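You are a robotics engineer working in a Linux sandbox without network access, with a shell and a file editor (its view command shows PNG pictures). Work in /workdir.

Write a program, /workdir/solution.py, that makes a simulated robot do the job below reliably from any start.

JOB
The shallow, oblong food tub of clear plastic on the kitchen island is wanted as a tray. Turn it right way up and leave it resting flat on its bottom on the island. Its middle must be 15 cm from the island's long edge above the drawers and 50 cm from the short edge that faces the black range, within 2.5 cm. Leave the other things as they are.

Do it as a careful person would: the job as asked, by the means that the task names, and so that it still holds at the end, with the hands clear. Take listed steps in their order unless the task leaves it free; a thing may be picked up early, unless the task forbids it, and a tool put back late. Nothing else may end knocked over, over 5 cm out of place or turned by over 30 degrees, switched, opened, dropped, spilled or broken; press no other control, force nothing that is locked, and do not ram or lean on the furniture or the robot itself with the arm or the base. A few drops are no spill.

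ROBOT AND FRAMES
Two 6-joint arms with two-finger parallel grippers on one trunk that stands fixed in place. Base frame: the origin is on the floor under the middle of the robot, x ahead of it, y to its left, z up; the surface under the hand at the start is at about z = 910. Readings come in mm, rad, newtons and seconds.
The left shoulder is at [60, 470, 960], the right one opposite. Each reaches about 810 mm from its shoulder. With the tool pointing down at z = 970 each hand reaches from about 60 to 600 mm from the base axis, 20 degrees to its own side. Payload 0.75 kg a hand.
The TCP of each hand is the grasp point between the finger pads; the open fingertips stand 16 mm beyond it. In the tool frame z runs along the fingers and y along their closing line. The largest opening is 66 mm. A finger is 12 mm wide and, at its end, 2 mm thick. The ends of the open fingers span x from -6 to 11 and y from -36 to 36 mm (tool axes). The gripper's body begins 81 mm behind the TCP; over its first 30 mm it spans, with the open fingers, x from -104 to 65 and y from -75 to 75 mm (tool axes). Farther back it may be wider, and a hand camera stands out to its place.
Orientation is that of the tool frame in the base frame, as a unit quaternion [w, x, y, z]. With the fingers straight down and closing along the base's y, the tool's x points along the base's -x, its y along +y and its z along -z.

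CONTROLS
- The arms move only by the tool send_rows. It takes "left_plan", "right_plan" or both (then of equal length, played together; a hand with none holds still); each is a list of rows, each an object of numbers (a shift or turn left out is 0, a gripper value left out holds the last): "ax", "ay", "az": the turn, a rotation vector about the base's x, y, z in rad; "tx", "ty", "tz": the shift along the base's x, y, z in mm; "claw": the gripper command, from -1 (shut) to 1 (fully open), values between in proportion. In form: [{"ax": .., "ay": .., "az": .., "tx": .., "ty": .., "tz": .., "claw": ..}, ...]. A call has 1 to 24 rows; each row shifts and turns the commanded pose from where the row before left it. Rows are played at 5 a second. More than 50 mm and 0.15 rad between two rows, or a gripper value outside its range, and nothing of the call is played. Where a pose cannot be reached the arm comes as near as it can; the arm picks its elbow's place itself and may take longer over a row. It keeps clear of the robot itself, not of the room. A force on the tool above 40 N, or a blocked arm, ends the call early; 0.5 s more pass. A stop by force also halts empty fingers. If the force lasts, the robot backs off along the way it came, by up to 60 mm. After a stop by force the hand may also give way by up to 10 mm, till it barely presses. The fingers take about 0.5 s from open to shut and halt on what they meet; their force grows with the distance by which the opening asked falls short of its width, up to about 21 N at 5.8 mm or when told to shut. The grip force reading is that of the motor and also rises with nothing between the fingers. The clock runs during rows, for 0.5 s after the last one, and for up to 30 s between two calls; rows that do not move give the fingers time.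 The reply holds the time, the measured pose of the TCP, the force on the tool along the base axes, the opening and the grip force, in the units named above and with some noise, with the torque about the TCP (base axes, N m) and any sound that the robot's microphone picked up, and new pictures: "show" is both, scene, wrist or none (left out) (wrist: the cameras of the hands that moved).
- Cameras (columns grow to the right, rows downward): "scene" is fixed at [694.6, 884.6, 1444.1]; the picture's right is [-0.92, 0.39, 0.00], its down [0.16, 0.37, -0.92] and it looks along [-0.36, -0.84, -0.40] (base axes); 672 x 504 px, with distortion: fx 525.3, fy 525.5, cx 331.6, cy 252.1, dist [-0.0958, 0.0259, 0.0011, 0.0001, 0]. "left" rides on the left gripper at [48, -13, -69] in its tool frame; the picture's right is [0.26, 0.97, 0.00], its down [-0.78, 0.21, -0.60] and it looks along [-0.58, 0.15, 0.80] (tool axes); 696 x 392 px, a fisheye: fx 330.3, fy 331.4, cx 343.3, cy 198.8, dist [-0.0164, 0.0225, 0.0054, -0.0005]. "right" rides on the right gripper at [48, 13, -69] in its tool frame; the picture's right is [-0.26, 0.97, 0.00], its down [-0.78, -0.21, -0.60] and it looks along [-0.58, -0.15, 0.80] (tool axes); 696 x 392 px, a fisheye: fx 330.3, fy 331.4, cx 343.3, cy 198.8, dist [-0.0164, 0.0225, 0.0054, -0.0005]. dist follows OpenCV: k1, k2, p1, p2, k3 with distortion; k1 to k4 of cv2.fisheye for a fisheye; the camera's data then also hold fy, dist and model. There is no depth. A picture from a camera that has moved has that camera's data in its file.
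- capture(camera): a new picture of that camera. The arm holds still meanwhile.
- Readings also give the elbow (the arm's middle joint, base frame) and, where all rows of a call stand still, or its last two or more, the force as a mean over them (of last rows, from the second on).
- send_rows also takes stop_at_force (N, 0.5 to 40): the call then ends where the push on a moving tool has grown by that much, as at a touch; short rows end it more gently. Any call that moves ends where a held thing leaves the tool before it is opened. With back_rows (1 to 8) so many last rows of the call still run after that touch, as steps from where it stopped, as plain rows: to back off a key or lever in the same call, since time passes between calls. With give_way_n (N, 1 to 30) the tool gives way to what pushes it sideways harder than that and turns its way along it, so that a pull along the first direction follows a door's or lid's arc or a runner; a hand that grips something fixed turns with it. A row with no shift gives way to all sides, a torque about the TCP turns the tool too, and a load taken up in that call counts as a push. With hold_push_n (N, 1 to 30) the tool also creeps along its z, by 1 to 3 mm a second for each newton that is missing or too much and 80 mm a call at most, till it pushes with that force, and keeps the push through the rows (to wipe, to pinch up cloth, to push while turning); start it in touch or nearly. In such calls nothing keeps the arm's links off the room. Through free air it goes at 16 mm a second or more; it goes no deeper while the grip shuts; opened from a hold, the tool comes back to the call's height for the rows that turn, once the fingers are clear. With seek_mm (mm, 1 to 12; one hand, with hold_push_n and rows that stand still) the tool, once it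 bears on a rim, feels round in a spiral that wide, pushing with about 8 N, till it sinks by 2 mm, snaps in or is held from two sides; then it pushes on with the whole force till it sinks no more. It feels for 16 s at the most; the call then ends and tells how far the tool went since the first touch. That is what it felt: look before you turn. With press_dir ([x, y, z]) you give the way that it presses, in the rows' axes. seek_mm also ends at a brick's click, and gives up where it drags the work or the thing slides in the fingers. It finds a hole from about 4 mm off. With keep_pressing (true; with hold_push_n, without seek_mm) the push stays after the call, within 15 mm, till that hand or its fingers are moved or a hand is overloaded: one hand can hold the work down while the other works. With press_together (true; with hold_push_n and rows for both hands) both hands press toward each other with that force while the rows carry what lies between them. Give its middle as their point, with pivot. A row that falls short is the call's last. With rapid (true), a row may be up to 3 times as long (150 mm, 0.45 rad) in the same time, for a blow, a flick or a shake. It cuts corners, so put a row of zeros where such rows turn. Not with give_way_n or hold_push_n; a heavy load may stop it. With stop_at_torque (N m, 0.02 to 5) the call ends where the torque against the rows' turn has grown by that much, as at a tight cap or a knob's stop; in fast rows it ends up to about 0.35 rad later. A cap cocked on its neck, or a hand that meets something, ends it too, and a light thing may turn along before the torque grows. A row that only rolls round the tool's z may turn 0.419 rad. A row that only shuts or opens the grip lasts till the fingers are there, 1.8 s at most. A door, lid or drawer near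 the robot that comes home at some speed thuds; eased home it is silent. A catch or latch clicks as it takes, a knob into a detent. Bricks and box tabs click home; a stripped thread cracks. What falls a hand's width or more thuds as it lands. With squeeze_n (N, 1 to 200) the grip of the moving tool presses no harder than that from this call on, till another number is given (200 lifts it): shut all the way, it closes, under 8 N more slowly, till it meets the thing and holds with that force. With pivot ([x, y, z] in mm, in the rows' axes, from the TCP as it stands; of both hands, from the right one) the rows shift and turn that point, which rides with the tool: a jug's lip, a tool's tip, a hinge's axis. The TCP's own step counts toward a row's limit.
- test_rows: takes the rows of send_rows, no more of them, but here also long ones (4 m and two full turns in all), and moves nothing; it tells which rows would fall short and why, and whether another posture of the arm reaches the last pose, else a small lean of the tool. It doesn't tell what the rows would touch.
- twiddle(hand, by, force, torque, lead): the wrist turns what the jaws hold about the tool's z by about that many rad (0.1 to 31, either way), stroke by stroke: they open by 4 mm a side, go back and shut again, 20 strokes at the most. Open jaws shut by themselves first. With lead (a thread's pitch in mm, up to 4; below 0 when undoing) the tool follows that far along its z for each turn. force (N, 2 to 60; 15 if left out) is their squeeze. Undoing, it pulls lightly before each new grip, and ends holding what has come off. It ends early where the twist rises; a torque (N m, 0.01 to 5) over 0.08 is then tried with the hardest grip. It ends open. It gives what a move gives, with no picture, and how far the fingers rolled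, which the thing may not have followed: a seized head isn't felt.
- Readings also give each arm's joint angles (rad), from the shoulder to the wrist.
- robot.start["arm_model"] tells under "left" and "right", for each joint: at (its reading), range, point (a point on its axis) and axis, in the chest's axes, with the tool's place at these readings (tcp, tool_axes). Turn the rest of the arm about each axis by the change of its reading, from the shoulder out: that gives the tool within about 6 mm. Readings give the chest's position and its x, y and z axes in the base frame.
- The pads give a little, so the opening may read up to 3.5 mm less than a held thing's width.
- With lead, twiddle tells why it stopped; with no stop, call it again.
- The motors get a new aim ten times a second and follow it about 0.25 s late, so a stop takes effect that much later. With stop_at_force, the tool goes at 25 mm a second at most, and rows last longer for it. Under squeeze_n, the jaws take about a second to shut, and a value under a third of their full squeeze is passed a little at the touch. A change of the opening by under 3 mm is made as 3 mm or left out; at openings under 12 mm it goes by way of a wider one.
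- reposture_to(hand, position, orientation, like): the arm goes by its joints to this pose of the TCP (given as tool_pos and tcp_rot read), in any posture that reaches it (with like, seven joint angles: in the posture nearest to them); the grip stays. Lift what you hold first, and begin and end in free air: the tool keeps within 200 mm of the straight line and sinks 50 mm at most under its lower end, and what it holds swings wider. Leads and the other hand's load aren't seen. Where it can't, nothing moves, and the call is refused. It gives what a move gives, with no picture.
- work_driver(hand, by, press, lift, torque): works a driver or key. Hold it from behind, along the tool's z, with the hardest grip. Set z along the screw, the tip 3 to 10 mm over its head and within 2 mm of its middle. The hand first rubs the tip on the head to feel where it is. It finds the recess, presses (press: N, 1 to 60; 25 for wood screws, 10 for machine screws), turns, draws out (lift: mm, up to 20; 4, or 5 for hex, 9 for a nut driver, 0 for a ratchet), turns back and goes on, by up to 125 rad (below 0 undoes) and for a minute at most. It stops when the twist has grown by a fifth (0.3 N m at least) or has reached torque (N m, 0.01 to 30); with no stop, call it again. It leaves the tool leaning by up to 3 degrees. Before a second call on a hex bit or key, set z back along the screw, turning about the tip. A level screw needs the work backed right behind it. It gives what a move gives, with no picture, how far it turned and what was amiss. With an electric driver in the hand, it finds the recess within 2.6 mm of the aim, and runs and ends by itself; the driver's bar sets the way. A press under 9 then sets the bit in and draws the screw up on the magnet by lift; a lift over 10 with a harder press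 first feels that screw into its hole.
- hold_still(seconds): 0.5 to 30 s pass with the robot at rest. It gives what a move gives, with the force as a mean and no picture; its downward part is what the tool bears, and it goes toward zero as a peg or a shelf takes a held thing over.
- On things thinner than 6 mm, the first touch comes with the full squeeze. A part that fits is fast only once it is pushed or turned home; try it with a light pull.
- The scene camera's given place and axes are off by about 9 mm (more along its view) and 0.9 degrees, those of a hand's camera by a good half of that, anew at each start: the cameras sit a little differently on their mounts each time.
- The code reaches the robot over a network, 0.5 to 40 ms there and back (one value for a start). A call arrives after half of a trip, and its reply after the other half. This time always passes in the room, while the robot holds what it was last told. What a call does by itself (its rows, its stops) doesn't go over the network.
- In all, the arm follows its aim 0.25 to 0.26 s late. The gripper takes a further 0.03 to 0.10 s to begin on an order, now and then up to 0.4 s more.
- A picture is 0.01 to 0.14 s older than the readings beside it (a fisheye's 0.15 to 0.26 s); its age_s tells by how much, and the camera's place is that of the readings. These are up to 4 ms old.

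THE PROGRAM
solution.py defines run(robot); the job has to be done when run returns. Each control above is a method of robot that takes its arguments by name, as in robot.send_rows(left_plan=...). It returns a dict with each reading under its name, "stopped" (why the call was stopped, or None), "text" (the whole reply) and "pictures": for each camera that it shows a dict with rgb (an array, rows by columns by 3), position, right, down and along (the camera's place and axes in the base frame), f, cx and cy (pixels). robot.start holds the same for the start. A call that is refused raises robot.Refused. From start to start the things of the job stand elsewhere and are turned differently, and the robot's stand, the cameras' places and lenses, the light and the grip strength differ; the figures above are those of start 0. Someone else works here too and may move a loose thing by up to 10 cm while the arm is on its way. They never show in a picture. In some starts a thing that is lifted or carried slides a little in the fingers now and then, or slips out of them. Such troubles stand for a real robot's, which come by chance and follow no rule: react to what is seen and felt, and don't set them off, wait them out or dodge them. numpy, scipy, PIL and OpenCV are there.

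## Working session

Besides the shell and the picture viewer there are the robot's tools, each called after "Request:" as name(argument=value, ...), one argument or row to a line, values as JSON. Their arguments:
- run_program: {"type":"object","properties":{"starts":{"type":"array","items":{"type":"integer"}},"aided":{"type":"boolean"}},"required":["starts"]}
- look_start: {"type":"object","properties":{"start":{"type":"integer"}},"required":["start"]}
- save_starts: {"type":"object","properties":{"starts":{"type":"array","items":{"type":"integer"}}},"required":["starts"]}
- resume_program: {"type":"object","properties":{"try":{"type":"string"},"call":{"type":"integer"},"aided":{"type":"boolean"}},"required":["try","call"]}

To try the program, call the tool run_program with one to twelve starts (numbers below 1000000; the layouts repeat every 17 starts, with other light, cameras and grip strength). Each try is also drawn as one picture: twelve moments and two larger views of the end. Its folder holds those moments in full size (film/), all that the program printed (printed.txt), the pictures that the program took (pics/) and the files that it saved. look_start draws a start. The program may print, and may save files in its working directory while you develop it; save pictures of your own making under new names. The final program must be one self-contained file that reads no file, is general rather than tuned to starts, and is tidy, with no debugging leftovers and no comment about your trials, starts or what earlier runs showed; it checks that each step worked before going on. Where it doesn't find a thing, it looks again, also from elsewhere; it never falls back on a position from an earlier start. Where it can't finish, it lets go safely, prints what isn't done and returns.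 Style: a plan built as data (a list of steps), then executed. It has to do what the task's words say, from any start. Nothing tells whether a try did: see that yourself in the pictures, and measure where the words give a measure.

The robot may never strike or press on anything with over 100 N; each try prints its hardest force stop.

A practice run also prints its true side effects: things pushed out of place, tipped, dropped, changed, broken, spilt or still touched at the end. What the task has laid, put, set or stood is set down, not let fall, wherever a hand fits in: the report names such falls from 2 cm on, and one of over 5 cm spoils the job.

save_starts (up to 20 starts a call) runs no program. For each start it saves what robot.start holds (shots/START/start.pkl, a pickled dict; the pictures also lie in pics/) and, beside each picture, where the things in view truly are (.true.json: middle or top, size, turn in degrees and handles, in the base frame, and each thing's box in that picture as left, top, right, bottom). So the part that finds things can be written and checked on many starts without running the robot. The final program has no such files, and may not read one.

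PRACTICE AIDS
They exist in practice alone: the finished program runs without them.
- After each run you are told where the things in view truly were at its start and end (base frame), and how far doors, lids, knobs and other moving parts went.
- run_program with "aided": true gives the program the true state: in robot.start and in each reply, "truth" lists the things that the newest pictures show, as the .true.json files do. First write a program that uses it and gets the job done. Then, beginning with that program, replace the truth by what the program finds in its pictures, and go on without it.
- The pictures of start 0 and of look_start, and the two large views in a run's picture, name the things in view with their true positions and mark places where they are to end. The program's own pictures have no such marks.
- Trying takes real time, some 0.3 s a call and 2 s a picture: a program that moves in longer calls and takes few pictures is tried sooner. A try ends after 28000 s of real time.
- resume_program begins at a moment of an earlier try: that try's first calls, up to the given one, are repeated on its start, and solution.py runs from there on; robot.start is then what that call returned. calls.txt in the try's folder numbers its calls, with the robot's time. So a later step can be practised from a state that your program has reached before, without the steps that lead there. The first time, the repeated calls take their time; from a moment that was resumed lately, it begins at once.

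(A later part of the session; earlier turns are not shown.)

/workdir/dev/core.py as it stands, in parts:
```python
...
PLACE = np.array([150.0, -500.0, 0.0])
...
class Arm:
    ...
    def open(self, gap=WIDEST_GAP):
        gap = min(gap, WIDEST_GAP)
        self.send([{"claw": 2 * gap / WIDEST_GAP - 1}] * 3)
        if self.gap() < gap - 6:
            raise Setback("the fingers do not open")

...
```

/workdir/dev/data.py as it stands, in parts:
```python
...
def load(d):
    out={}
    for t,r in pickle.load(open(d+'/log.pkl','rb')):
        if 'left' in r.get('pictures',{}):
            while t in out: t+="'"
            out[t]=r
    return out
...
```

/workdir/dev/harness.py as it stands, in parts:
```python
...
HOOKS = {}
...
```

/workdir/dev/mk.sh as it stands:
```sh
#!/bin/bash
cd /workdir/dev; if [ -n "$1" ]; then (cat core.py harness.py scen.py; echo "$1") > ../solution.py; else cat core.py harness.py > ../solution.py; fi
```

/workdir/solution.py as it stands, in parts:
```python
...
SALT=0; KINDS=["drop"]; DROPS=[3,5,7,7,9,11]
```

```bash
cd /workdir/runs; for s in 3 0; do echo == $s; grep -v "^   view" 012_start$s/out.txt | cut -c1-200; done; python3 - <<'E'
import pickle
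log=pickle.load(open('012_start0/log.pkl','rb'))
for step,r in log:
    if step.startswith('reset'): print(r['text'])
E
```

```text
== 3
Setback-scenario drop at row 7
   island [261.3 461.3 910. ] yaw -1.0 s 0.42
find the island's edge t 5.2 left [ 329.  287. 1157.] lag [ 5. -4. -7.] [12.4, -5.6, 7.1] gap 65.9 0.0 ([617.0, 200.0, 965.0], 89.0, 90)
   search n=1 r=220 1.0s: (610,191) yaw 89 tilt 90 s 0.77 | (647,179) yaw 89 tilt 0 s 0.51 | (647,124) yaw 91 tilt 0 s 0.35 
   search n=2 r=60 1.4s: (610,191) yaw 89 tilt 90 s 0.77 | (646,184) yaw 89 tilt 0 s 0.41 | (611,238) yaw 87 tilt 90 s 0.38 open 0.05
find the tub           t 11.0 left [ 429.  210. 1118.] lag [  5.  -2. -14.] [17.0, -11.4, 10.7] gap 65.9 0.1 ([617.0, 200.0, 965.0], 89.0, 90)
   move left [84. -5.  6.] z [ 0.71 -0.01 -0.71] swing 50 [-0.44  0.99  1.35  0.59  0.55  2.31] corner [260.3 463.8 910. ]
choose a grip          t 11.0 left [ 429.  210. 1118.] lag [  5.  -2. -14.] [17.0, -11.4, 10.7] gap 65.9 0.1 ([617.0, 200.0, 965.0], 89.0, 90)
   search n=1 r=120 0.1s: (610,191) yaw 89 tilt 90 s 0.85 | (609,156) yaw 89 tilt 90 s 0.33 | (611,241) yaw 88 tilt 90 s 0.28 
hover over the tub     t 19.7 left [ 495.  289. 1107.] lag [  3.  -3. -14.] [12.5, -8.9, 6.1] gap 65.9 0.0 ([617.0, 200.0, 965.0], 89.0, 90)
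   search n=1 r=120 0.1s: (611,191) yaw 88 tilt 90 s 0.79 | (615,102) yaw 109 tilt 90 s 0.23 | (610,225) yaw 79 tilt 90 s 0.20 
come near the tub      t 22.2 left [ 533.  274. 1041.] lag [-2. -2.  1.] [-0.6, -1.0, 6.5] gap 65.9 0.1 ([617.0, 200.0, 965.0], 89.0, 90)
   search n=1 r=120 0.1s: (612,191) yaw 89 tilt 90 s 0.76 | (625,73) yaw 108 tilt 90 s 0.36 | (583,193) yaw 66 tilt 90 s 0.33 
line up with its wall  t 24.5 left [557. 275. 982.] lag [-2. -2.  1.] [-1.2, -1.1, 5.4] gap 65.9 0.1 ([617.0, 200.0, 965.0], 89.0, 90)
straddle the wall      t 27.4 left [604. 274. 965.] lag [-4. -0. -5.] [-14.1, 7.1, -2.2] gap 65.9 0.1 ([617.0, 200.0, 965.0], 89.0, 90)
pinch the wall         t 28.9 left [605. 275. 965.] lag [-3.  0. -5.] [-7.2, 2.8, 2.2] gap 1.8 33.4 ([618.0, 200.0, 965.0], 89.0, 90)
lift the tub           t 32.4 left [556. 276. 986.] lag [0. 0. 0.] [10.9, -5.4, -0.4] gap 1.8 33.6 ([574.0, 201.0, 965.0], 89.0, 89)
Setback at lift the tub: simulated: the held thing left the tool
put down what is held  t 35.1 left [558. 276. 985.] lag [ 2. -0. 20.] [1.8, -2.2, 18.8] gap 1.8 33.4 ([576.0, 199.0, 965.0], 89.0, 90)
Setback at put down what is held: the tub does not get down to the counter
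release the wall       t 36.4 left [558. 276. 985.] lag [ 2. -1. 21.] [0.7, -0.3, 1.5] gap 25.9 0.0 ([576.0, 199.0, 965.0], 89.0, 90)
draw the fingers out   t 38.4 left [497. 279. 969.] lag [  1.   0. -14.] [13.1, -6.2, -3.0] gap 25.9 0.1 ([576.0, 199.0, 965.0], 89.0, 90)
lift the hand clear    t 40.3 left [ 455.  297. 1082.] lag [  1.   0. -15.] [3.4, 0.0, -7.8] gap 25.9 0.1 ([576.0, 199.0, 965.0], 89.0, 90)
open the hand          t 41.6 left [ 456.  296. 1083.] lag [  1.  -1. -13.] [7.0, -2.6, -3.5] gap 65.9 0.0 ([576.0, 199.0, 965.0], 89.0, 90)
reset the arm's comman t 42.4 left [ 455.  295. 1083.] lag [-0. -1. -1.] [-1.8, 2.0, 1.0] gap 65.9 0.0 ([576.0, 199.0, 965.0], 89.0, 90)
find the island's edge t 42.4 left [ 455.  295. 1083.] lag [-0. -1. -1.] [-1.8, 2.0, 1.0] gap 65.9 0.0 ([576.0, 199.0, 965.0], 89.0, 90)
   search n=1 r=220 1.1s: (569,191) yaw 89 tilt 90 s 0.83 | (803,28) yaw 144 tilt 90 s 0.37 | (607,165) yaw 270 tilt 45 s 0.32 
   search n=2 r=60 1.3s: (569,191) yaw 89 tilt 90 s 0.82 | (570,244) yaw 89 tilt 90 s 0.43 | (604,186) yaw 89 tilt 0 s 0.32 open 0.05
find the tub           t 53.4 left [ 421.  210. 1126.] lag [  5.  -3. -17.] [19.8, -11.3, 12.8] gap 65.9 0.0 ([576.0, 199.0, 965.0], 89.0, 90)
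   move left [84. -5.  6.] z [ 0.71 -0.01 -0.71] swing 50 [-0.49  1.1   1.52  0.69  0.53  2.18] corner [261.3 463.8 910. ]
choose a grip          t 53.4 left [ 421.  210. 1126.] lag [  5.  -3. -17.] [19.8, -11.3, 12.8] gap 65.9 0.0 ([576.0, 199.0, 965.0], 89.0, 90)
   search n=1 r=120 0.1s: (569,191) yaw 89 tilt 90 s 0.83 | (568,155) yaw 88 tilt 90 s 0.31 | (570,244) yaw 89 tilt 90 s 0.27 
hover over the tub     t 62.3 left [ 456.  291. 1106.] lag [  3.  -2. -14.] [11.5, -8.6, 5.7] gap 65.9 0.2 ([576.0, 199.0, 965.0], 89.0, 90)
   search n=1 r=120 0.1s: (569,192) yaw 89 tilt 90 s 0.78 | (590,66) yaw 114 tilt 90 s 0.28 | (571,242) yaw 87 tilt 90 s 0.27 
come near the tub      t 64.9 left [ 493.  276. 1038.] lag [-2. -1. -2.] [-2.3, -0.2, 3.9] gap 65.9 0.1 ([576.0, 199.0, 965.0], 89.0, 90)
   search n=1 r=120 0.1s: (571,191) yaw 88 tilt 90 s 0.74 | (583,75) yaw 108 tilt 90 s 0.35 | (572,249) yaw 75 tilt 90 s 0.18 
line up with its wall  t 67.2 left [515. 276. 980.] lag [-2. -1. -2.] [0.8, -1.8, 6.8] gap 65.9 0.1 ([576.0, 199.0, 965.0], 89.0, 90)
straddle the wall      t 69.9 left [563. 276. 962.] lag [-4.  1. -8.] [-13.3, 5.5, 0.4] gap 65.9 0.1 ([576.0, 199.0, 965.0], 89.0, 90)
pinch the wall         t 71.8 left [564. 277. 961.] lag [-3.  1. -9.] [-9.3, 4.9, 1.5] gap 1.8 33.0 ([576.0, 201.0, 965.0], 89.0, 90)
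lift the tub           t 74.0 left [516. 277. 981.] lag [  2.   0. -19.] [13.6, -7.2, -2.8] gap 1.8 33.3 ([528.0, 201.0, 983.0], 89.0, 89)
turn it right way up a t 80.4 left [338.  18. 969.] lag [-0.  4. -8.] [-10.0, 9.2, -0.3] gap 1.8 32.9 ([409.0, -30.0, 960.0], 139.0, 2)
set it down            t 83.1 left [340.  14. 937.] lag [1. 0. 2.] [8.6, -4.4, 11.7] gap 1.8 33.1 ([410.0, -34.0, 930.0], 139.0, 0)
release the wall       t 84.4 left [339.  14. 932.] lag [-0.  0. -4.] [1.5, -2.8, 5.8] gap 25.9 0.4 ([410.0, -34.0, 930.0], 139.0, 0)
draw the fingers out   t 86.4 left [339.  14. 982.] lag [ -0.  -0. -29.] [-0.6, -2.6, -8.9] gap 25.9 0.0 ([410.0, -34.0, 930.0], 139.0, 0)
lift the hand clear    t 88.1 left [ 324.   40. 1074.] lag [  3.  -4. -25.] [0.3, -3.1, -6.0] gap 25.9 0.2 ([410.0, -34.0, 930.0], 139.0, 0)
open the hand          t 89.4 left [ 324.   41. 1075.] lag [  3.  -3. -24.] [-1.7, 0.0, -8.1] gap 65.9 0.0 ([410.0, -34.0, 930.0], 139.0, 0)
   search n=1 r=220 0.9s: (402,-43) yaw 139 tilt 0 s 0.86 | (189,-64) yaw 90 tilt 90 s 0.41 | (197,-88) yaw 89 tilt 45 s 0.33 
   search n=2 r=60 1.3s: (403,-41) yaw 138 tilt 0 s 0.86 | (401,1) yaw 47 tilt 0 s 0.31 | (417,-20) yaw 317 tilt 75 s 0.23 open -0.00
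look at the tub        t 97.0 left [ 279.   44. 1122.] lag [  5.  -4. -18.] [13.2, -17.7, 10.3] gap 65.9 0.1 ([410.0, -34.0, 930.0], 139.0, 0)
check its place        t 97.0 left [ 279.   44. 1122.] lag [  5.  -4. -18.] [13.2, -17.7, 10.3] gap 65.9 0.1 ([410.0, -34.0, 930.0], 139.0, 0)
Done: the tub rests flat on its bottom, 3 mm from its place.
take the hand away     t 102.5 left [ 306.  469. 1153.] lag [ 5. -1. -5.] [11.8, -1.3, 6.7] gap 65.9 0.1 ([410.0, -34.0, 930.0], 139.0, 0)
== 0
Setback-scenario drop at row 7
   island [266.2 466.1 910. ] yaw -1.0 s 0.46
find the island's edge t 4.9 left [ 332.  301. 1165.] lag [ 4. -2. -4.] [12.8, -5.4, 9.2] gap 66.0 0.1 ([617.0, 200.0, 965.0], 89.0, 90)
   search n=1 r=220 1.1s: (615,196) yaw 89 tilt 90 s 0.67 | (652,183) yaw 89 tilt 0 s 0.46 | (652,130) yaw 91 tilt 0 s 0.33 
   search n=2 r=60 1.4s: (615,196) yaw 89 tilt 90 s 0.67 | (651,189) yaw 89 tilt 0 s 0.40 | (644,195) yaw 89 tilt 15 s 0.30 open 0.07
find the tub           t 10.9 left [ 431.  218. 1124.] lag [  4.  -3. -12.] [16.6, -10.6, 9.8] gap 66.0 0.1 ([617.0, 200.0, 965.0], 89.0, 90)
   move left [84. -5.  6.] z [ 0.71 -0.01 -0.71] swing 50 [-0.43  0.99  1.34  0.57  0.55  2.34] corner [264.3 467.1 910. ]
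choose a grip          t 10.9 left [ 431.  218. 1124.] lag [  4.  -3. -12.] [16.6, -10.6, 9.8] gap 66.0 0.1 ([617.0, 200.0, 965.0], 89.0, 90)
   search n=1 r=120 0.1s: (615,195) yaw 89 tilt 90 s 0.77 | (617,244) yaw 87 tilt 90 s 0.31 | (614,160) yaw 89 tilt 90 s 0.30 
hover over the tub     t 19.6 left [ 499.  291. 1105.] lag [  3.  -4. -14.] [12.2, -9.0, 5.4] gap 66.0 0.0 ([617.0, 200.0, 965.0], 89.0, 90)
   search n=1 r=120 0.1s: (614,195) yaw 89 tilt 90 s 0.69 | (616,238) yaw 76 tilt 90 s 0.18 | (619,153) yaw 96 tilt 90 s 0.14 
come near the tub      t 22.0 left [ 538.  278. 1038.] lag [-1. -2. -1.] [-0.1, -1.2, 3.7] gap 66.0 0.0 ([617.0, 200.0, 965.0], 89.0, 90)
   search n=1 r=120 0.1s: (614,194) yaw 89 tilt 90 s 0.69 | (621,77) yaw 104 tilt 90 s 0.33 | (639,143) yaw 79 tilt 90 s 0.20 
line up with its wall  t 24.3 left [559. 278. 980.] lag [-3. -2. -1.] [0.8, -1.9, 5.2] gap 66.0 0.0 ([617.0, 200.0, 965.0], 89.0, 90)
straddle the wall      t 27.0 left [606. 277. 963.] lag [-4. -1. -7.] [-15.1, 6.2, -1.6] gap 66.0 0.1 ([617.0, 200.0, 965.0], 89.0, 90)
pinch the wall         t 28.5 left [606. 277. 963.] lag [-4. -1. -7.] [-11.0, 5.2, 0.6] gap 2.0 21.2 ([618.0, 199.0, 965.0], 89.0, 90)
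lift the tub           t 31.9 left [557. 281. 982.] lag [0. 0. 0.] [10.1, -3.7, -1.0] gap 2.4 21.5 ([572.0, 202.0, 965.0], 89.0, 90)
Setback at lift the tub: simulated: the held thing left the tool
put down what is held  t 34.4 left [560. 279. 982.] lag [ 3. -1. 19.] [1.3, -1.6, 17.2] gap 2.0 21.1 ([575.0, 201.0, 965.0], 89.0, 90)
release the wall       t 35.7 left [556. 280. 962.] lag [-1. -0. -0.] [1.6, -1.2, 6.4] gap 26.0 0.2 ([575.0, 201.0, 965.0], 89.0, 90)
draw the fingers out   t 37.6 left [497. 282. 966.] lag [ -0.  -0. -14.] [13.8, -6.6, -1.1] gap 26.0 0.0 ([575.0, 201.0, 965.0], 89.0, 90)
lift the hand clear    t 39.7 left [ 455.  300. 1082.] lag [  0.  -1. -14.] [3.2, -0.2, -7.7] gap 26.0 0.2 ([575.0, 201.0, 965.0], 89.0, 90)
open the hand          t 41.1 left [ 455.  299. 1084.] lag [  0.  -1. -13.] [4.6, -2.0, -4.8] gap 66.0 0.0 ([575.0, 201.0, 965.0], 89.0, 90)
reset the arm's comman t 41.8 left [ 455.  299. 1083.] lag [ 0.  0. -0.] [0.7, 0.0, 4.7] gap 66.0 0.1 ([575.0, 201.0, 965.0], 89.0, 90)
find the island's edge t 41.8 left [ 455.  299. 1083.] lag [ 0.  0. -0.] [0.7, 0.0, 4.7] gap 66.0 0.1 ([575.0, 201.0, 965.0], 89.0, 90)
   search n=1 r=220 1.1s: (571,196) yaw 89 tilt 90 s 0.71 | (806,32) yaw 144 tilt 90 s 0.39 | (570,150) yaw 89 tilt 90 s 0.35 
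   search n=2 r=60 1.1s: (570,196) yaw 89 tilt 90 s 0.71 | (572,247) yaw 88 tilt 90 s 0.35 | (606,191) yaw 88 tilt 0 s 0.32 open 0.08
find the tub           t 52.7 left [ 421.  219. 1134.] lag [  5.  -3. -16.] [16.3, -10.1, 10.6] gap 66.0 0.0 ([575.0, 201.0, 965.0], 89.0, 90)
   move left [84. -5.  6.] z [ 0.71 -0.01 -0.71] swing 50 [-0.47  1.11  1.53  0.68  0.52  2.2 ] corner [263.2 465.7 910. ]
choose a grip          t 52.7 left [ 421.  219. 1134.] lag [  5.  -3. -16.] [16.3, -10.1, 10.6] gap 66.0 0.0 ([575.0, 201.0, 965.0], 89.0, 90)
   search n=1 r=120 0.1s: (571,195) yaw 89 tilt 90 s 0.71 | (570,164) yaw 88 tilt 90 s 0.32 | (572,248) yaw 88 tilt 90 s 0.28 
hover over the tub     t 61.6 left [ 456.  295. 1107.] lag [  3.  -3. -13.] [11.8, -7.2, 6.5] gap 66.0 0.0 ([575.0, 201.0, 965.0], 89.0, 90)
   search n=1 r=120 0.1s: (571,195) yaw 89 tilt 90 s 0.64 | (573,252) yaw 87 tilt 90 s 0.25 | (566,151) yaw 86 tilt 90 s 0.18 
come near the tub      t 64.3 left [ 495.  280. 1038.] lag [-2. -0. -2.] [0.7, -1.5, 6.1] gap 66.0 0.1 ([575.0, 201.0, 965.0], 89.0, 90)
   search n=1 r=120 0.1s: (572,194) yaw 89 tilt 90 s 0.69 | (578,77) yaw 103 tilt 90 s 0.34 | (603,246) yaw 47 tilt 90 s 0.26 
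line up with its wall  t 66.8 left [516. 281. 980.] lag [-2.  0. -2.] [0.3, -2.3, 6.1] gap 66.0 0.1 ([575.0, 201.0, 965.0], 89.0, 90)
straddle the wall      t 69.4 left [563. 280. 962.] lag [-4.  1. -8.] [-13.5, 6.1, -1.4] gap 66.0 0.1 ([575.0, 201.0, 965.0], 89.0, 90)
pinch the wall         t 71.0 left [563. 279. 962.] lag [-4.  1. -8.] [-12.9, 6.5, -0.1] gap 2.0 21.4 ([576.0, 201.0, 965.0], 89.0, 90)
lift the tub           t 73.1 left [514. 279. 982.] lag [  1.  -0. -18.] [11.8, -5.4, -2.5] gap 2.4 20.7 ([529.0, 201.0, 966.0], 90.0, 88)
turn it right way up a t 79.3 left [343.  20. 968.] lag [  1.   4. -10.] [-12.6, 13.2, -1.3] gap 2.0 21.3 ([398.0, -45.0, 956.0], 139.0, 2)
set it down            t 82.0 left [343.  16. 939.] lag [ 2. -0.  3.] [5.4, -2.8, 13.4] gap 2.0 21.0 ([399.0, -49.0, 930.0], 139.0, 0)
release the wall       t 84.2 left [343.  16. 940.] lag [ 2. -0.  4.] [1.9, -1.4, 0.6] gap 26.0 0.0 ([399.0, -49.0, 930.0], 139.0, 0)
draw the fingers out   t 86.1 left [343.  17. 983.] lag [  2.   1. -28.] [0.0, 0.3, -7.6] gap 26.0 0.1 ([399.0, -49.0, 930.0], 139.0, 0)
lift the hand clear    t 87.8 left [ 327.   43. 1073.] lag [  4.  -3. -26.] [-0.2, -0.7, -7.9] gap 26.0 0.0 ([399.0, -49.0, 930.0], 139.0, 0)
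open the hand          t 89.1 left [ 327.   43. 1073.] lag [  4.  -3. -26.] [1.2, -1.0, -6.8] gap 66.0 0.0 ([399.0, -49.0, 930.0], 139.0, 0)
   search n=1 r=220 1.0s: (394,-55) yaw 139 tilt 0 s 0.82 | (193,-85) yaw 90 tilt 90 s 0.36 | (211,-125) yaw 89 tilt 0 s 0.28 
   search n=2 r=60 1.3s: (395,-54) yaw 139 tilt 0 s 0.76 | (395,-49) yaw 138 tilt 15 s 0.37 | (397,-96) yaw 49 tilt 0 s 0.23 open 0.02
look at the tub        t 96.8 left [ 273.   43. 1128.] lag [  5.  -5. -16.] [13.2, -16.0, 9.7] gap 66.0 0.1 ([399.0, -49.0, 930.0], 139.0, 0)
check its place        t 96.8 left [ 273.   43. 1128.] lag [  5.  -5. -16.] [13.2, -16.0, 9.7] gap 66.0 0.1 ([399.0, -49.0, 930.0], 139.0, 0)
Setback at check its place: the tub lies 21 mm off its place
put down what is held  t 96.8 left [ 273.   43. 1128.] lag [  5.  -5. -16.] [13.2, -16.0, 9.7] gap 66.0 0.1 ([399.0, -49.0, 930.0], 139.0, 0)
release the wall       t 96.8 left [ 273.   43. 1128.] lag [  5.  -5. -16.] [13.2, -16.0, 9.7] gap 66.0 0.1 ([399.0, -49.0, 930.0], 139.0, 0)
draw the fingers out   t 96.8 left [ 273.   43. 1128.] lag [  5.  -5. -16.] [13.2, -16.0, 9.7] gap 66.0 0.1 ([399.0, -49.0, 930.0], 139.0, 0)
lift the hand clear    t 96.8 left [ 273.   43. 1128.] lag [  5.  -5. -16.] [13.2, -16.0, 9.7] gap 66.0 0.1 ([399.0, -49.0, 930.0], 139.0, 0)
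open the hand          t 96.8 left [ 273.   43. 1128.] lag [  5.  -5. -16.] [13.2, -16.0, 9.7] gap 66.0 0.1 ([399.0, -49.0, 930.0], 139.0, 0)
reset the arm's comman t 99.8 left [ 273.   42. 1125.] lag [-0. -0. -3.] [-4.3, 6.5, -2.3] gap 66.0 0.1 ([399.0, -49.0, 930.0], 139.0, 0)
find the island's edge t 99.8 left [ 273.   42. 1125.] lag [-0. -0. -3.] [-4.3, 6.5, -2.3] gap 66.0 0.1 ([399.0, -49.0, 930.0], 139.0, 0)
find the tub           t 99.8 left [ 273.   42. 1125.] lag [-0. -0. -3.] [-4.3, 6.5, -2.3] gap 66.0 0.1 ([399.0, -49.0, 930.0], 139.0, 0)
   move left [84. -5.  6.] z [-0.46 -0.53 -0.71] swing 0 [-0.77  0.74  1.03 -0.82  1.33 -1.39] corner [264.7 464.6 910. ]
choose a grip          t 99.8 left [ 273.   42. 1125.] lag [-0. -0. -3.] [-4.3, 6.5, -2.3] gap 66.0 0.1 ([399.0, -49.0, 930.0], 139.0, 0)
   search n=1 r=120 0.1s: (395,-52) yaw 139 tilt 0 s 0.81 | (436,-86) yaw 140 tilt 0 s 0.38 | (482,-121) yaw 143 tilt 0 s 0.20 
hover over the tub     t 103.1 left [ 312.   45. 1047.] lag [-0.  0. -4.] [-0.1, 0.0, 4.2] gap 66.0 0.1 ([399.0, -49.0, 930.0], 139.0, 0)
   search n=1 r=120 0.1s: (395,-51) yaw 139 tilt 0 s 0.86 | (438,-86) yaw 140 tilt 0 s 0.37 | (366,-89) yaw 146 tilt 0 s 0.30 
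come near the tub      t 105.3 left [ 335.   10. 1020.] lag [ 1.  3. -7.] [-15.7, 14.8, -5.1] gap 66.0 0.0 ([399.0, -49.0, 930.0], 139.0, 0)
   search n=1 r=120 0.1s: (395,-51) yaw 140 tilt 0 s 0.84 | (440,-88) yaw 141 tilt 0 s 0.40 | (377,-73) yaw 140 tilt 0 s 0.29 
line up with its wall  t 107.4 left [336.   9. 985.] lag [ 1.  1. -3.] [3.8, -2.3, 5.5] gap 66.0 0.0 ([399.0, -49.0, 930.0], 139.0, 0)
straddle the wall      t 110.1 left [335.   6. 934.] lag [ 1. -1. -2.] [5.4, -4.1, 8.2] gap 65.2 0.0 ([399.0, -49.0, 930.0], 139.0, 0)
pinch the wall         t 111.7 left [335.   6. 933.] lag [ 1. -1. -3.] [6.0, -6.1, 8.2] gap 3.2 20.8 ([405.0, -42.0, 930.0], 145.0, 0)
lift the tub           t 113.2 left [334.   9. 944.] lag [ -1.   2. -28.] [-2.2, 1.7, -7.9] gap 2.0 21.1 ([398.0, -45.0, 936.0], 140.0, 3)
turn it right way up a t 114.5 left [345.  22. 947.] lag [ -1.  -1. -24.] [12.8, -13.6, -2.7] gap 2.0 20.5 ([410.0, -32.0, 940.0], 140.0, 3)
set it down            t 117.2 left [347.  22. 934.] lag [ 0. -1.  5.] [9.9, -6.3, 14.3] gap 2.0 21.3 ([412.0, -33.0, 931.0], 140.0, 1)
release the wall       t 118.9 left [346.  22. 935.] lag [-0. -1.  6.] [-10.4, 9.0, -2.3] gap 26.0 0.2 ([413.0, -34.0, 930.0], 140.0, 0)
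draw the fingers out   t 121.1 left [347.  23. 978.] lag [  0.   0. -27.] [-0.7, -0.1, -7.5] gap 26.0 0.1 ([413.0, -33.0, 930.0], 140.0, 0)
lift the hand clear    t 122.8 left [ 329.   49. 1072.] lag [  3.  -5. -24.] [3.8, -4.1, -4.1] gap 26.0 0.1 ([413.0, -33.0, 930.0], 140.0, 0)
open the hand          t 124.1 left [ 330.   50. 1074.] lag [  3.  -4. -22.] [8.8, -8.4, -0.3] gap 66.0 0.1 ([413.0, -33.0, 930.0], 140.0, 0)
   search n=1 r=220 1.0s: (409,-37) yaw 140 tilt 0 s 0.84 | (191,-57) yaw 90 tilt 90 s 0.40 | (197,-49) yaw 89 tilt 45 s 0.32 
   search n=2 r=60 1.3s: (409,-36) yaw 140 tilt 0 s 0.80 | (408,-32) yaw 140 tilt 15 s 0.40 | (411,-76) yaw 48 tilt 0 s 0.24 open 0.03
look at the tub        t 130.8 left [ 281.   58. 1128.] lag [  2.  -3. -17.] [12.2, -16.7, 10.3] gap 66.0 0.1 ([413.0, -33.0, 930.0], 140.0, 0)
check its place        t 130.8 left [ 281.   58. 1128.] lag [  2.  -3. -17.] [12.2, -16.7, 10.3] gap 66.0 0.1 ([413.0, -33.0, 930.0], 140.0, 0)
Done: the tub rests flat on its bottom, 2 mm from its place.
take the hand away     t 136.3 left [ 304.  470. 1153.] lag [ 4. -0. -5.] [8.2, -1.4, 4.9] gap 66.0 0.2 ([413.0, -33.0, 930.0], 140.0, 0)
t: 41.8
left_tool_pos: [457.1, 301.2, 1086.9]
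left_tcp_rot: [-0.023, 0.937, -0.025, 0.347]
left_wrist_force: [0.7, 0.0, 4.7]
left_torque: [0.02, -0.16, -0.08]
left_finger_gap: 66.0
left_grip_force: 0.1
left_joint angles: [0.578, -0.131, 0.0, 1.792, -0.49, 0.93, -2.433]
left_elbow: [76.9, 459.2, 1264.8]
right_tool_pos: [300.1, -469.9, 1157.9]
right_tcp_rot: [-0.003, -0.001, 1.0, 0.002]
right_wrist_force: [1.0, 0.5, -0.6]
right_torque: [-0.01, 0.02, -0.04]
right_finger_gap: 66.0
right_grip_force: 0.0
right_joint angles: [-0.003, -0.337, 0.0, 1.585, 0.005, 1.902, -0.003]
right_elbow: [16.9, -469.8, 1263.0]
chest position: [-0.1, 0.0, 959.9]
chest axes: [[1.0, 0.0, 0.0], [0.0, 1.0, 0.0], [0.0, 0.0, 1.0]]
t: 99.8
left_tool_pos: [276.0, 44.6, 1126.8]
left_tcp_rot: [-0.045, 0.146, 0.968, -0.197]
left_wrist_force: [-4.3, 6.5, -2.3]
left_torque: [-0.31, -0.02, 0.06]
left_finger_gap: 66.0
left_grip_force: 0.1
left_joint angles: [0.963, 0.276, 0.0, 1.033, 0.335, 1.597, 0.712]
left_elbow: [138.8, 356.0, 1232.0]
right_tool_pos: [300.0, -469.9, 1158.0]
right_tcp_rot: [-0.003, -0.001, 1.0, 0.002]
right_wrist_force: [0.1, 0.2, 0.5]
right_torque: [0.01, -0.03, -0.02]
right_finger_gap: 66.0
right_grip_force: 0.0
right_joint angles: [-0.003, -0.337, 0.0, 1.585, 0.005, 1.902, -0.003]
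right_elbow: [16.9, -469.8, 1263.0]
chest position: [-0.1, 0.0, 959.9]
chest axes: [[1.0, 0.0, 0.0], [0.0, 1.0, 0.0], [0.0, 0.0, 1.0]]
```

```bash
cd /workdir/dev; cat >> scen.py <<'E'
_scenario = scenario
def scenario(proxy):
    global choose_move
    if "offset" not in KINDS: return _scenario(proxy)
    pic = proxy.start["pictures"]["scene"]
    rng = np.random.default_rng(int(abs(pic["position"][0]) * 1000 + abs(pic["position"][2]) * 10) + SALT)
    a = rng.uniform(-2.6, -0.6); shift = rng.uniform(30, 70) * np.array([np.cos(a), np.sin(a), 0]); force = rng.random() < FORCE
    print("Setback-scenario first goal off by", shift.round(), "right arm forced" if force else "")
    true = PLACE.copy(); inner = choose_move
    def first(job): PLACE[:] = true + shift
    def second(job):
        global choose_move
        PLACE[:] = true
        if force:
            def only_right(arms, tub, island):
                global choose_move
                choose_move = inner
                return inner([x for x in arms if x.hand == "right"], tub, island)
            choose_move = only_right
    HOOKS[("before", "choose a grip")] = first; HOOKS[("before", "check its place")] = second
E
./mk.sh 'SALT=0; KINDS=["offset"]; FORCE=0.8'; python3 t12.py 2>&1 | grep -v vantages | tail -42
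```

```text
(430, 30) [ 321.  160. 1240.] [-0.64  0.98  0.54 -0.55  2.01 -0.56]
(440, 230) [ 296.  321. 1240.] [-0.34  1.4   1.08 -0.36  2.01 -0.19]
(370, 360) [ 210.  417. 1240.] [-0.12  1.76  1.41 -0.22  2.08  0.06]
(350, 120) [ 242.  251. 1240.] [-0.57  1.46  1.19 -0.52  1.9  -0.4 ]
(480, 420) [ 311.  440. 1240.] [-0.06  1.44  1.09 -0.08  2.08  0.18]
(260, 470) left [84.   -4.95  6.  ] [ 0.71 -0.01 -0.71] [ 0.71 -0.01  0.71] 50.0 [-0.42  0.99  1.34  0.56  0.55  2.35] [-0.72  0.75  1.07 -0.81  1.35  1.79] 0.09
   moved lLLLLLLLLLLLLLLLLLLlLLLLL
   lean LLLLLLLLLLLLLLLLLLLLLLLLL
   flat on way LLLLLLLLLLLLLLLLLLLLLLLLL
   stand on way LLLLLLLLLLLLLLLLLLLLLLLLL
   flat goal LLLLLLLLLLLLLLLLLLLLLLLLL
(310, 420) left [84.   -4.95  6.  ] [ 0.71 -0.01 -0.71] [ 0.71 -0.01  0.71] 90.0 [-0.47  0.75  0.95  0.5   0.71  2.42] [-0.9   0.74  1.04 -0.72  0.75  1.09] 0.08
   moved LLLLLLLLLLLLLLLLLLLLLLLLl
   lean lLlLLlLLLlLLlLllLllllllLL
   flat on way LLLLLLLLLLLLLLLLLLLLLLLLL
   stand on way LLLLLlLLLLLLLLLLLLLLLLLLL
   flat goal RLLLRRRRLLLLLLLLRLLLLRRLL
(260, 420) left [84.   -4.95  6.  ] [ 0.71 -0.01 -0.71] [ 0.71 -0.01  0.71] 59.99999999999999 [-0.52  0.91  1.22  0.61  0.63  2.26] [-0.82  0.71  0.99 -0.83  1.18  1.58] 0.09
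   moved LLLLLLLLLLLLLLLLLLLLLLLLL
   lean LLlLLlLLLLLLLLLLLLLLLLLLL
   flat on way LLLLLLLLLLLLLLLLLLLLLLLLL
   stand on way LLLLLLLLLlLLLRLLLLLRLLLLL
   flat goal LLLLLLLLLLLLRLLLLRLLRLLRL
(310, 520) left [84.   -4.95  6.  ] [ 0.71 -0.01 -0.71] [ 0.71 -0.01  0.71] 50.0 [-0.28  0.89  1.18  0.37  0.54  2.64] [-0.58  0.72  1.   -0.78  1.46  1.87] 0.09
   moved LLLLLlLLLLLlLLLLLLLLlLLLL
   lean LlLLLLLLLLLLLlLLlLlLlLLlL
   flat on way LLLLLLLLLLLLLLLLLLLLLLLLL
   stand on way LLLLLLLLLLLLLLLLLLLLLLLLL
   flat goal LRLLLLLLLLLLLLLLLLLLLLLLL
(260, 520) left [84.   -4.95  6.  ] [ 0.71 -0.01 -0.71] [ 0.71 -0.01  0.71] 40.0 [-0.31  1.04  1.43  0.48  0.47  2.5 ] [-0.62  0.77  1.09 -0.75  1.53  1.99] 0.09
   moved LLLLLLLLLLLLLLLLLLLLLLLLL
   lean LLLLLLLLLLLLLLLLLLLLLLLLL
   flat on way LLLLLLLLLLLLLLLLLLLLLLLLL
   stand on way LLLLLLLLLLLLLLLLLLLLLLLLL
   flat goal LLLLLLLLLLLLLLLLLLLLLLLLL
(310, 470) left [84.   -4.95  6.  ] [ 0.71 -0.01 -0.71] [ 0.71 -0.01  0.71] 70.0 [-0.38  0.83  1.08  0.45  0.61  2.51] [-0.73  0.78  1.11 -0.84  1.09  1.56] 0.08
   moved LLLLLlLLLLLLLLLLLLLLLLLLL
   lean LLLLLLLLlLLLLLLLLLLLLLLLL
   flat on way LLLLLLLLLLLLLLLLLLLLLLLLL
   stand on way LLLLLLLLLLLLLLLLLLLLLLLLL
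   flat goal LLLLLLLLLLRLLLLLLLLLLLLLL
```

Request:
run_program(
  starts=[0,5,7,13,2,9],
  aided=true,
)

```text
start 0: the program ran to its end; ended at 106 s after 52 calls; force stops 0; side effects: none; picture: runs/013_start0/film.png
truly, at the start (base frame, mm): clear food tub middle [617.0, 200.0, 965.0], turned 89.0 degrees; island far edge top [395.0, -140.0, 910.0], turned 90.0 degrees; sugar bowl middle [656.0, -300.0, 944.0], turned 165.0 degrees
truly, at the end (base frame, mm): clear food tub middle [418.0, -37.0, 930.0], turned 149.0 degrees; island far edge top [395.0, -140.0, 910.0], turned 90.0 degrees; sugar bowl middle [656.0, -300.0, 944.0], turned 165.0 degrees
truly, parts that move: island right cabinet drawer slides from 0 (shut) to 490 (open) mm: 0 at the start, 0 to 0 on the way, 0 at the end; shampoo pump bottle pump slides from 0 (shut) to 13 (open) mm: -0 at the start, -0 to -0 on the way, -0 at the end; island left cabinet top drawer slides from 0 (shut) to 490 (open) mm: 0 at the start, 0 to 0 on the way, 0 at the end
Setback-scenario first goal off by [-14. -58.   0.] 
Setback at check its place: the tub lies 61 mm off its place
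Done: the tub rests flat on its bottom, 7 mm from its place.

start 5: the program ran to its end; ended at 176 s after 80 calls; force stops 0; side effects: none; picture: runs/013_start5/film.png
truly, at the start (base frame, mm): clear food tub middle [617.0, 150.0, 965.0], turned 89.0 degrees; island far edge top [395.0, -190.0, 910.0], turned 90.0 degrees
truly, at the end (base frame, mm): clear food tub middle [364.0, -210.0, 930.0], turned 167.0 degrees; island far edge top [395.0, -190.0, 910.0], turned 90.0 degrees
truly, parts that move: island right cabinet drawer slides from 0 (shut) to 490 (open) mm: 0 at the start, 0 to 0 on the way, 0 at the end; shampoo pump bottle pump slides from 0 (shut) to 13 (open) mm: -0 at the start, -0 to -0 on the way, -0 at the end; island left cabinet top drawer slides from 0 (shut) to 490 (open) mm: 0 at the start, 0 to 0 on the way, 0 at the end
Setback-scenario first goal off by [-23. -58.   0.] right arm forced
Setback at check its place: the tub lies 68 mm off its place
Setback at line up with its wall: the tub has been moved
Setback at hover over the tub: the tub is no longer where it was
Setback at hover over the tub: the tub is no longer where it was
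Setback at hover over the tub: the tub is no longer where it was
Setback at hover over the tub: the tub is no longer where it was
Setback at hover over the tub: the tub is no longer where it was
Not done: the tub is not known to rest on its bottom at its place (hover over the tub: the tub is no longer where it was).

start 7: the program ran to its end; ended at 135 s after 65 calls; force stops 0; side effects: none; picture: runs/013_start7/film.png
truly, at the start (base frame, mm): clear food tub middle [617.0, 250.0, 965.0], turned 89.0 degrees; island far edge top [395.0, -90.0, 910.0], turned 90.0 degrees
truly, at the end (base frame, mm): clear food tub middle [405.0, 24.0, 930.0], turned 149.0 degrees; island far edge top [395.0, -90.0, 910.0], turned 90.0 degrees
truly, parts that move: shampoo pump bottle pump slides from 0 (shut) to 13 (open) mm: -0 at the start, -0 to -0 on the way, -0 at the end; island left cabinet top drawer slides from 0 (shut) to 490 (open) mm: 0 at the start, 0 to 0 on the way, 0 at the end; island right cabinet drawer slides from 0 (shut) to 490 (open) mm: 0 at the start, 0 to 0 on the way, 0 at the end; third spray bottle trigger turns from 0 (shut) to 20 (open) degrees: -0 at the start, -0 to -0 on the way, -0 at the end
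Setback-scenario first goal off by [  6. -54.   0.] right arm forced
Setback at check its place: the tub lies 55 mm off its place
Setback at line up with its wall: the tub has been moved
Done: the tub rests flat on its bottom, 8 mm from its place.

start 13: the program ran to its end; ended at 168 s after 80 calls; force stops 0; side effects: none; picture: runs/013_start13/film.png
truly, at the start (base frame, mm): clear food tub middle [667.0, 150.0, 965.0], turned 89.0 degrees; island far edge top [445.0, -190.0, 910.0], turned 90.0 degrees
truly, at the end (base frame, mm): clear food tub middle [400.0, -185.0, 930.0], turned 177.0 degrees; island far edge top [445.0, -190.0, 910.0], turned 90.0 degrees
truly, parts that move: island right cabinet drawer slides from 0 (shut) to 490 (open) mm: 0 at the start, 0 to 0 on the way, 0 at the end; shampoo pump bottle pump slides from 0 (shut) to 13 (open) mm: -0 at the start, -0 to -0 on the way, -0 at the end
Setback-scenario first goal off by [-31. -32.   0.] right arm forced
Setback at check its place: the tub lies 51 mm off its place
Setback at line up with its wall: the tub is no longer where it was
Setback at hover over the tub: the tub is no longer where it was
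Setback at hover over the tub: the tub is no longer where it was
Setback at hover over the tub: the tub is no longer where it was
Setback at hover over the tub: the tub is no longer where it was
Setback at hover over the tub: the tub is no longer where it was
Not done: the tub is not known to rest on its bottom at its place (hover over the tub: the tub is no longer where it was).

start 2: the program ran to its end; ended at 111 s after 53 calls; force stops 0; side effects: none; picture: runs/013_start2/film.png
truly, at the start (base frame, mm): clear food tub middle [617.0, 200.0, 965.0], turned 89.0 degrees; island far edge top [395.0, -140.0, 910.0], turned 90.0 degrees
truly, at the end (base frame, mm): clear food tub middle [408.0, -23.0, 930.0], turned 139.0 degrees; island far edge top [395.0, -140.0, 910.0], turned 90.0 degrees
truly, parts that move: shampoo pump bottle pump slides from 0 (shut) to 13 (open) mm: -0 at the start, -0 to -0 on the way, -0 at the end; island left cabinet top drawer slides from 0 (shut) to 490 (open) mm: 0 at the start, 0 to 0 on the way, 0 at the end; island right cabinet drawer slides from 0 (shut) to 490 (open) mm: 0 at the start, 0 to 0 on the way, 0 at the end
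Setback-scenario first goal off by [-37. -44.   0.] right arm forced
Setback at check its place: the tub lies 65 mm off its place
Done: the tub rests flat on its bottom, 8 mm from its place.

start 9: the program ran to its end; ended at 112 s after 53 calls; force stops 0; side effects: none; picture: runs/013_start9/film.png
truly, at the start (base frame, mm): clear food tub middle [617.0, 250.0, 965.0], turned 89.0 degrees; island far edge top [395.0, -90.0, 910.0], turned 90.0 degrees
truly, at the end (base frame, mm): clear food tub middle [409.0, 18.0, 930.0], turned 139.0 degrees; island far edge top [395.0, -90.0, 910.0], turned 90.0 degrees
truly, parts that move: island right cabinet drawer slides from 0 (shut) to 490 (open) mm: 0 at the start, 0 to 0 on the way, 0 at the end; shampoo pump bottle pump slides from 0 (shut) to 13 (open) mm: -0 at the start, -0 to -0 on the way, -0 at the end; island left cabinet top drawer slides from 0 (shut) to 490 (open) mm: 0 at the start, 0 to 0 on the way, 0 at the end
Setback-scenario first goal off by [ -4. -64.   0.] right arm forced
Setback at check its place: the tub lies 67 mm off its place
Done: the tub rests flat on its bottom, 2 mm from its place.
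```

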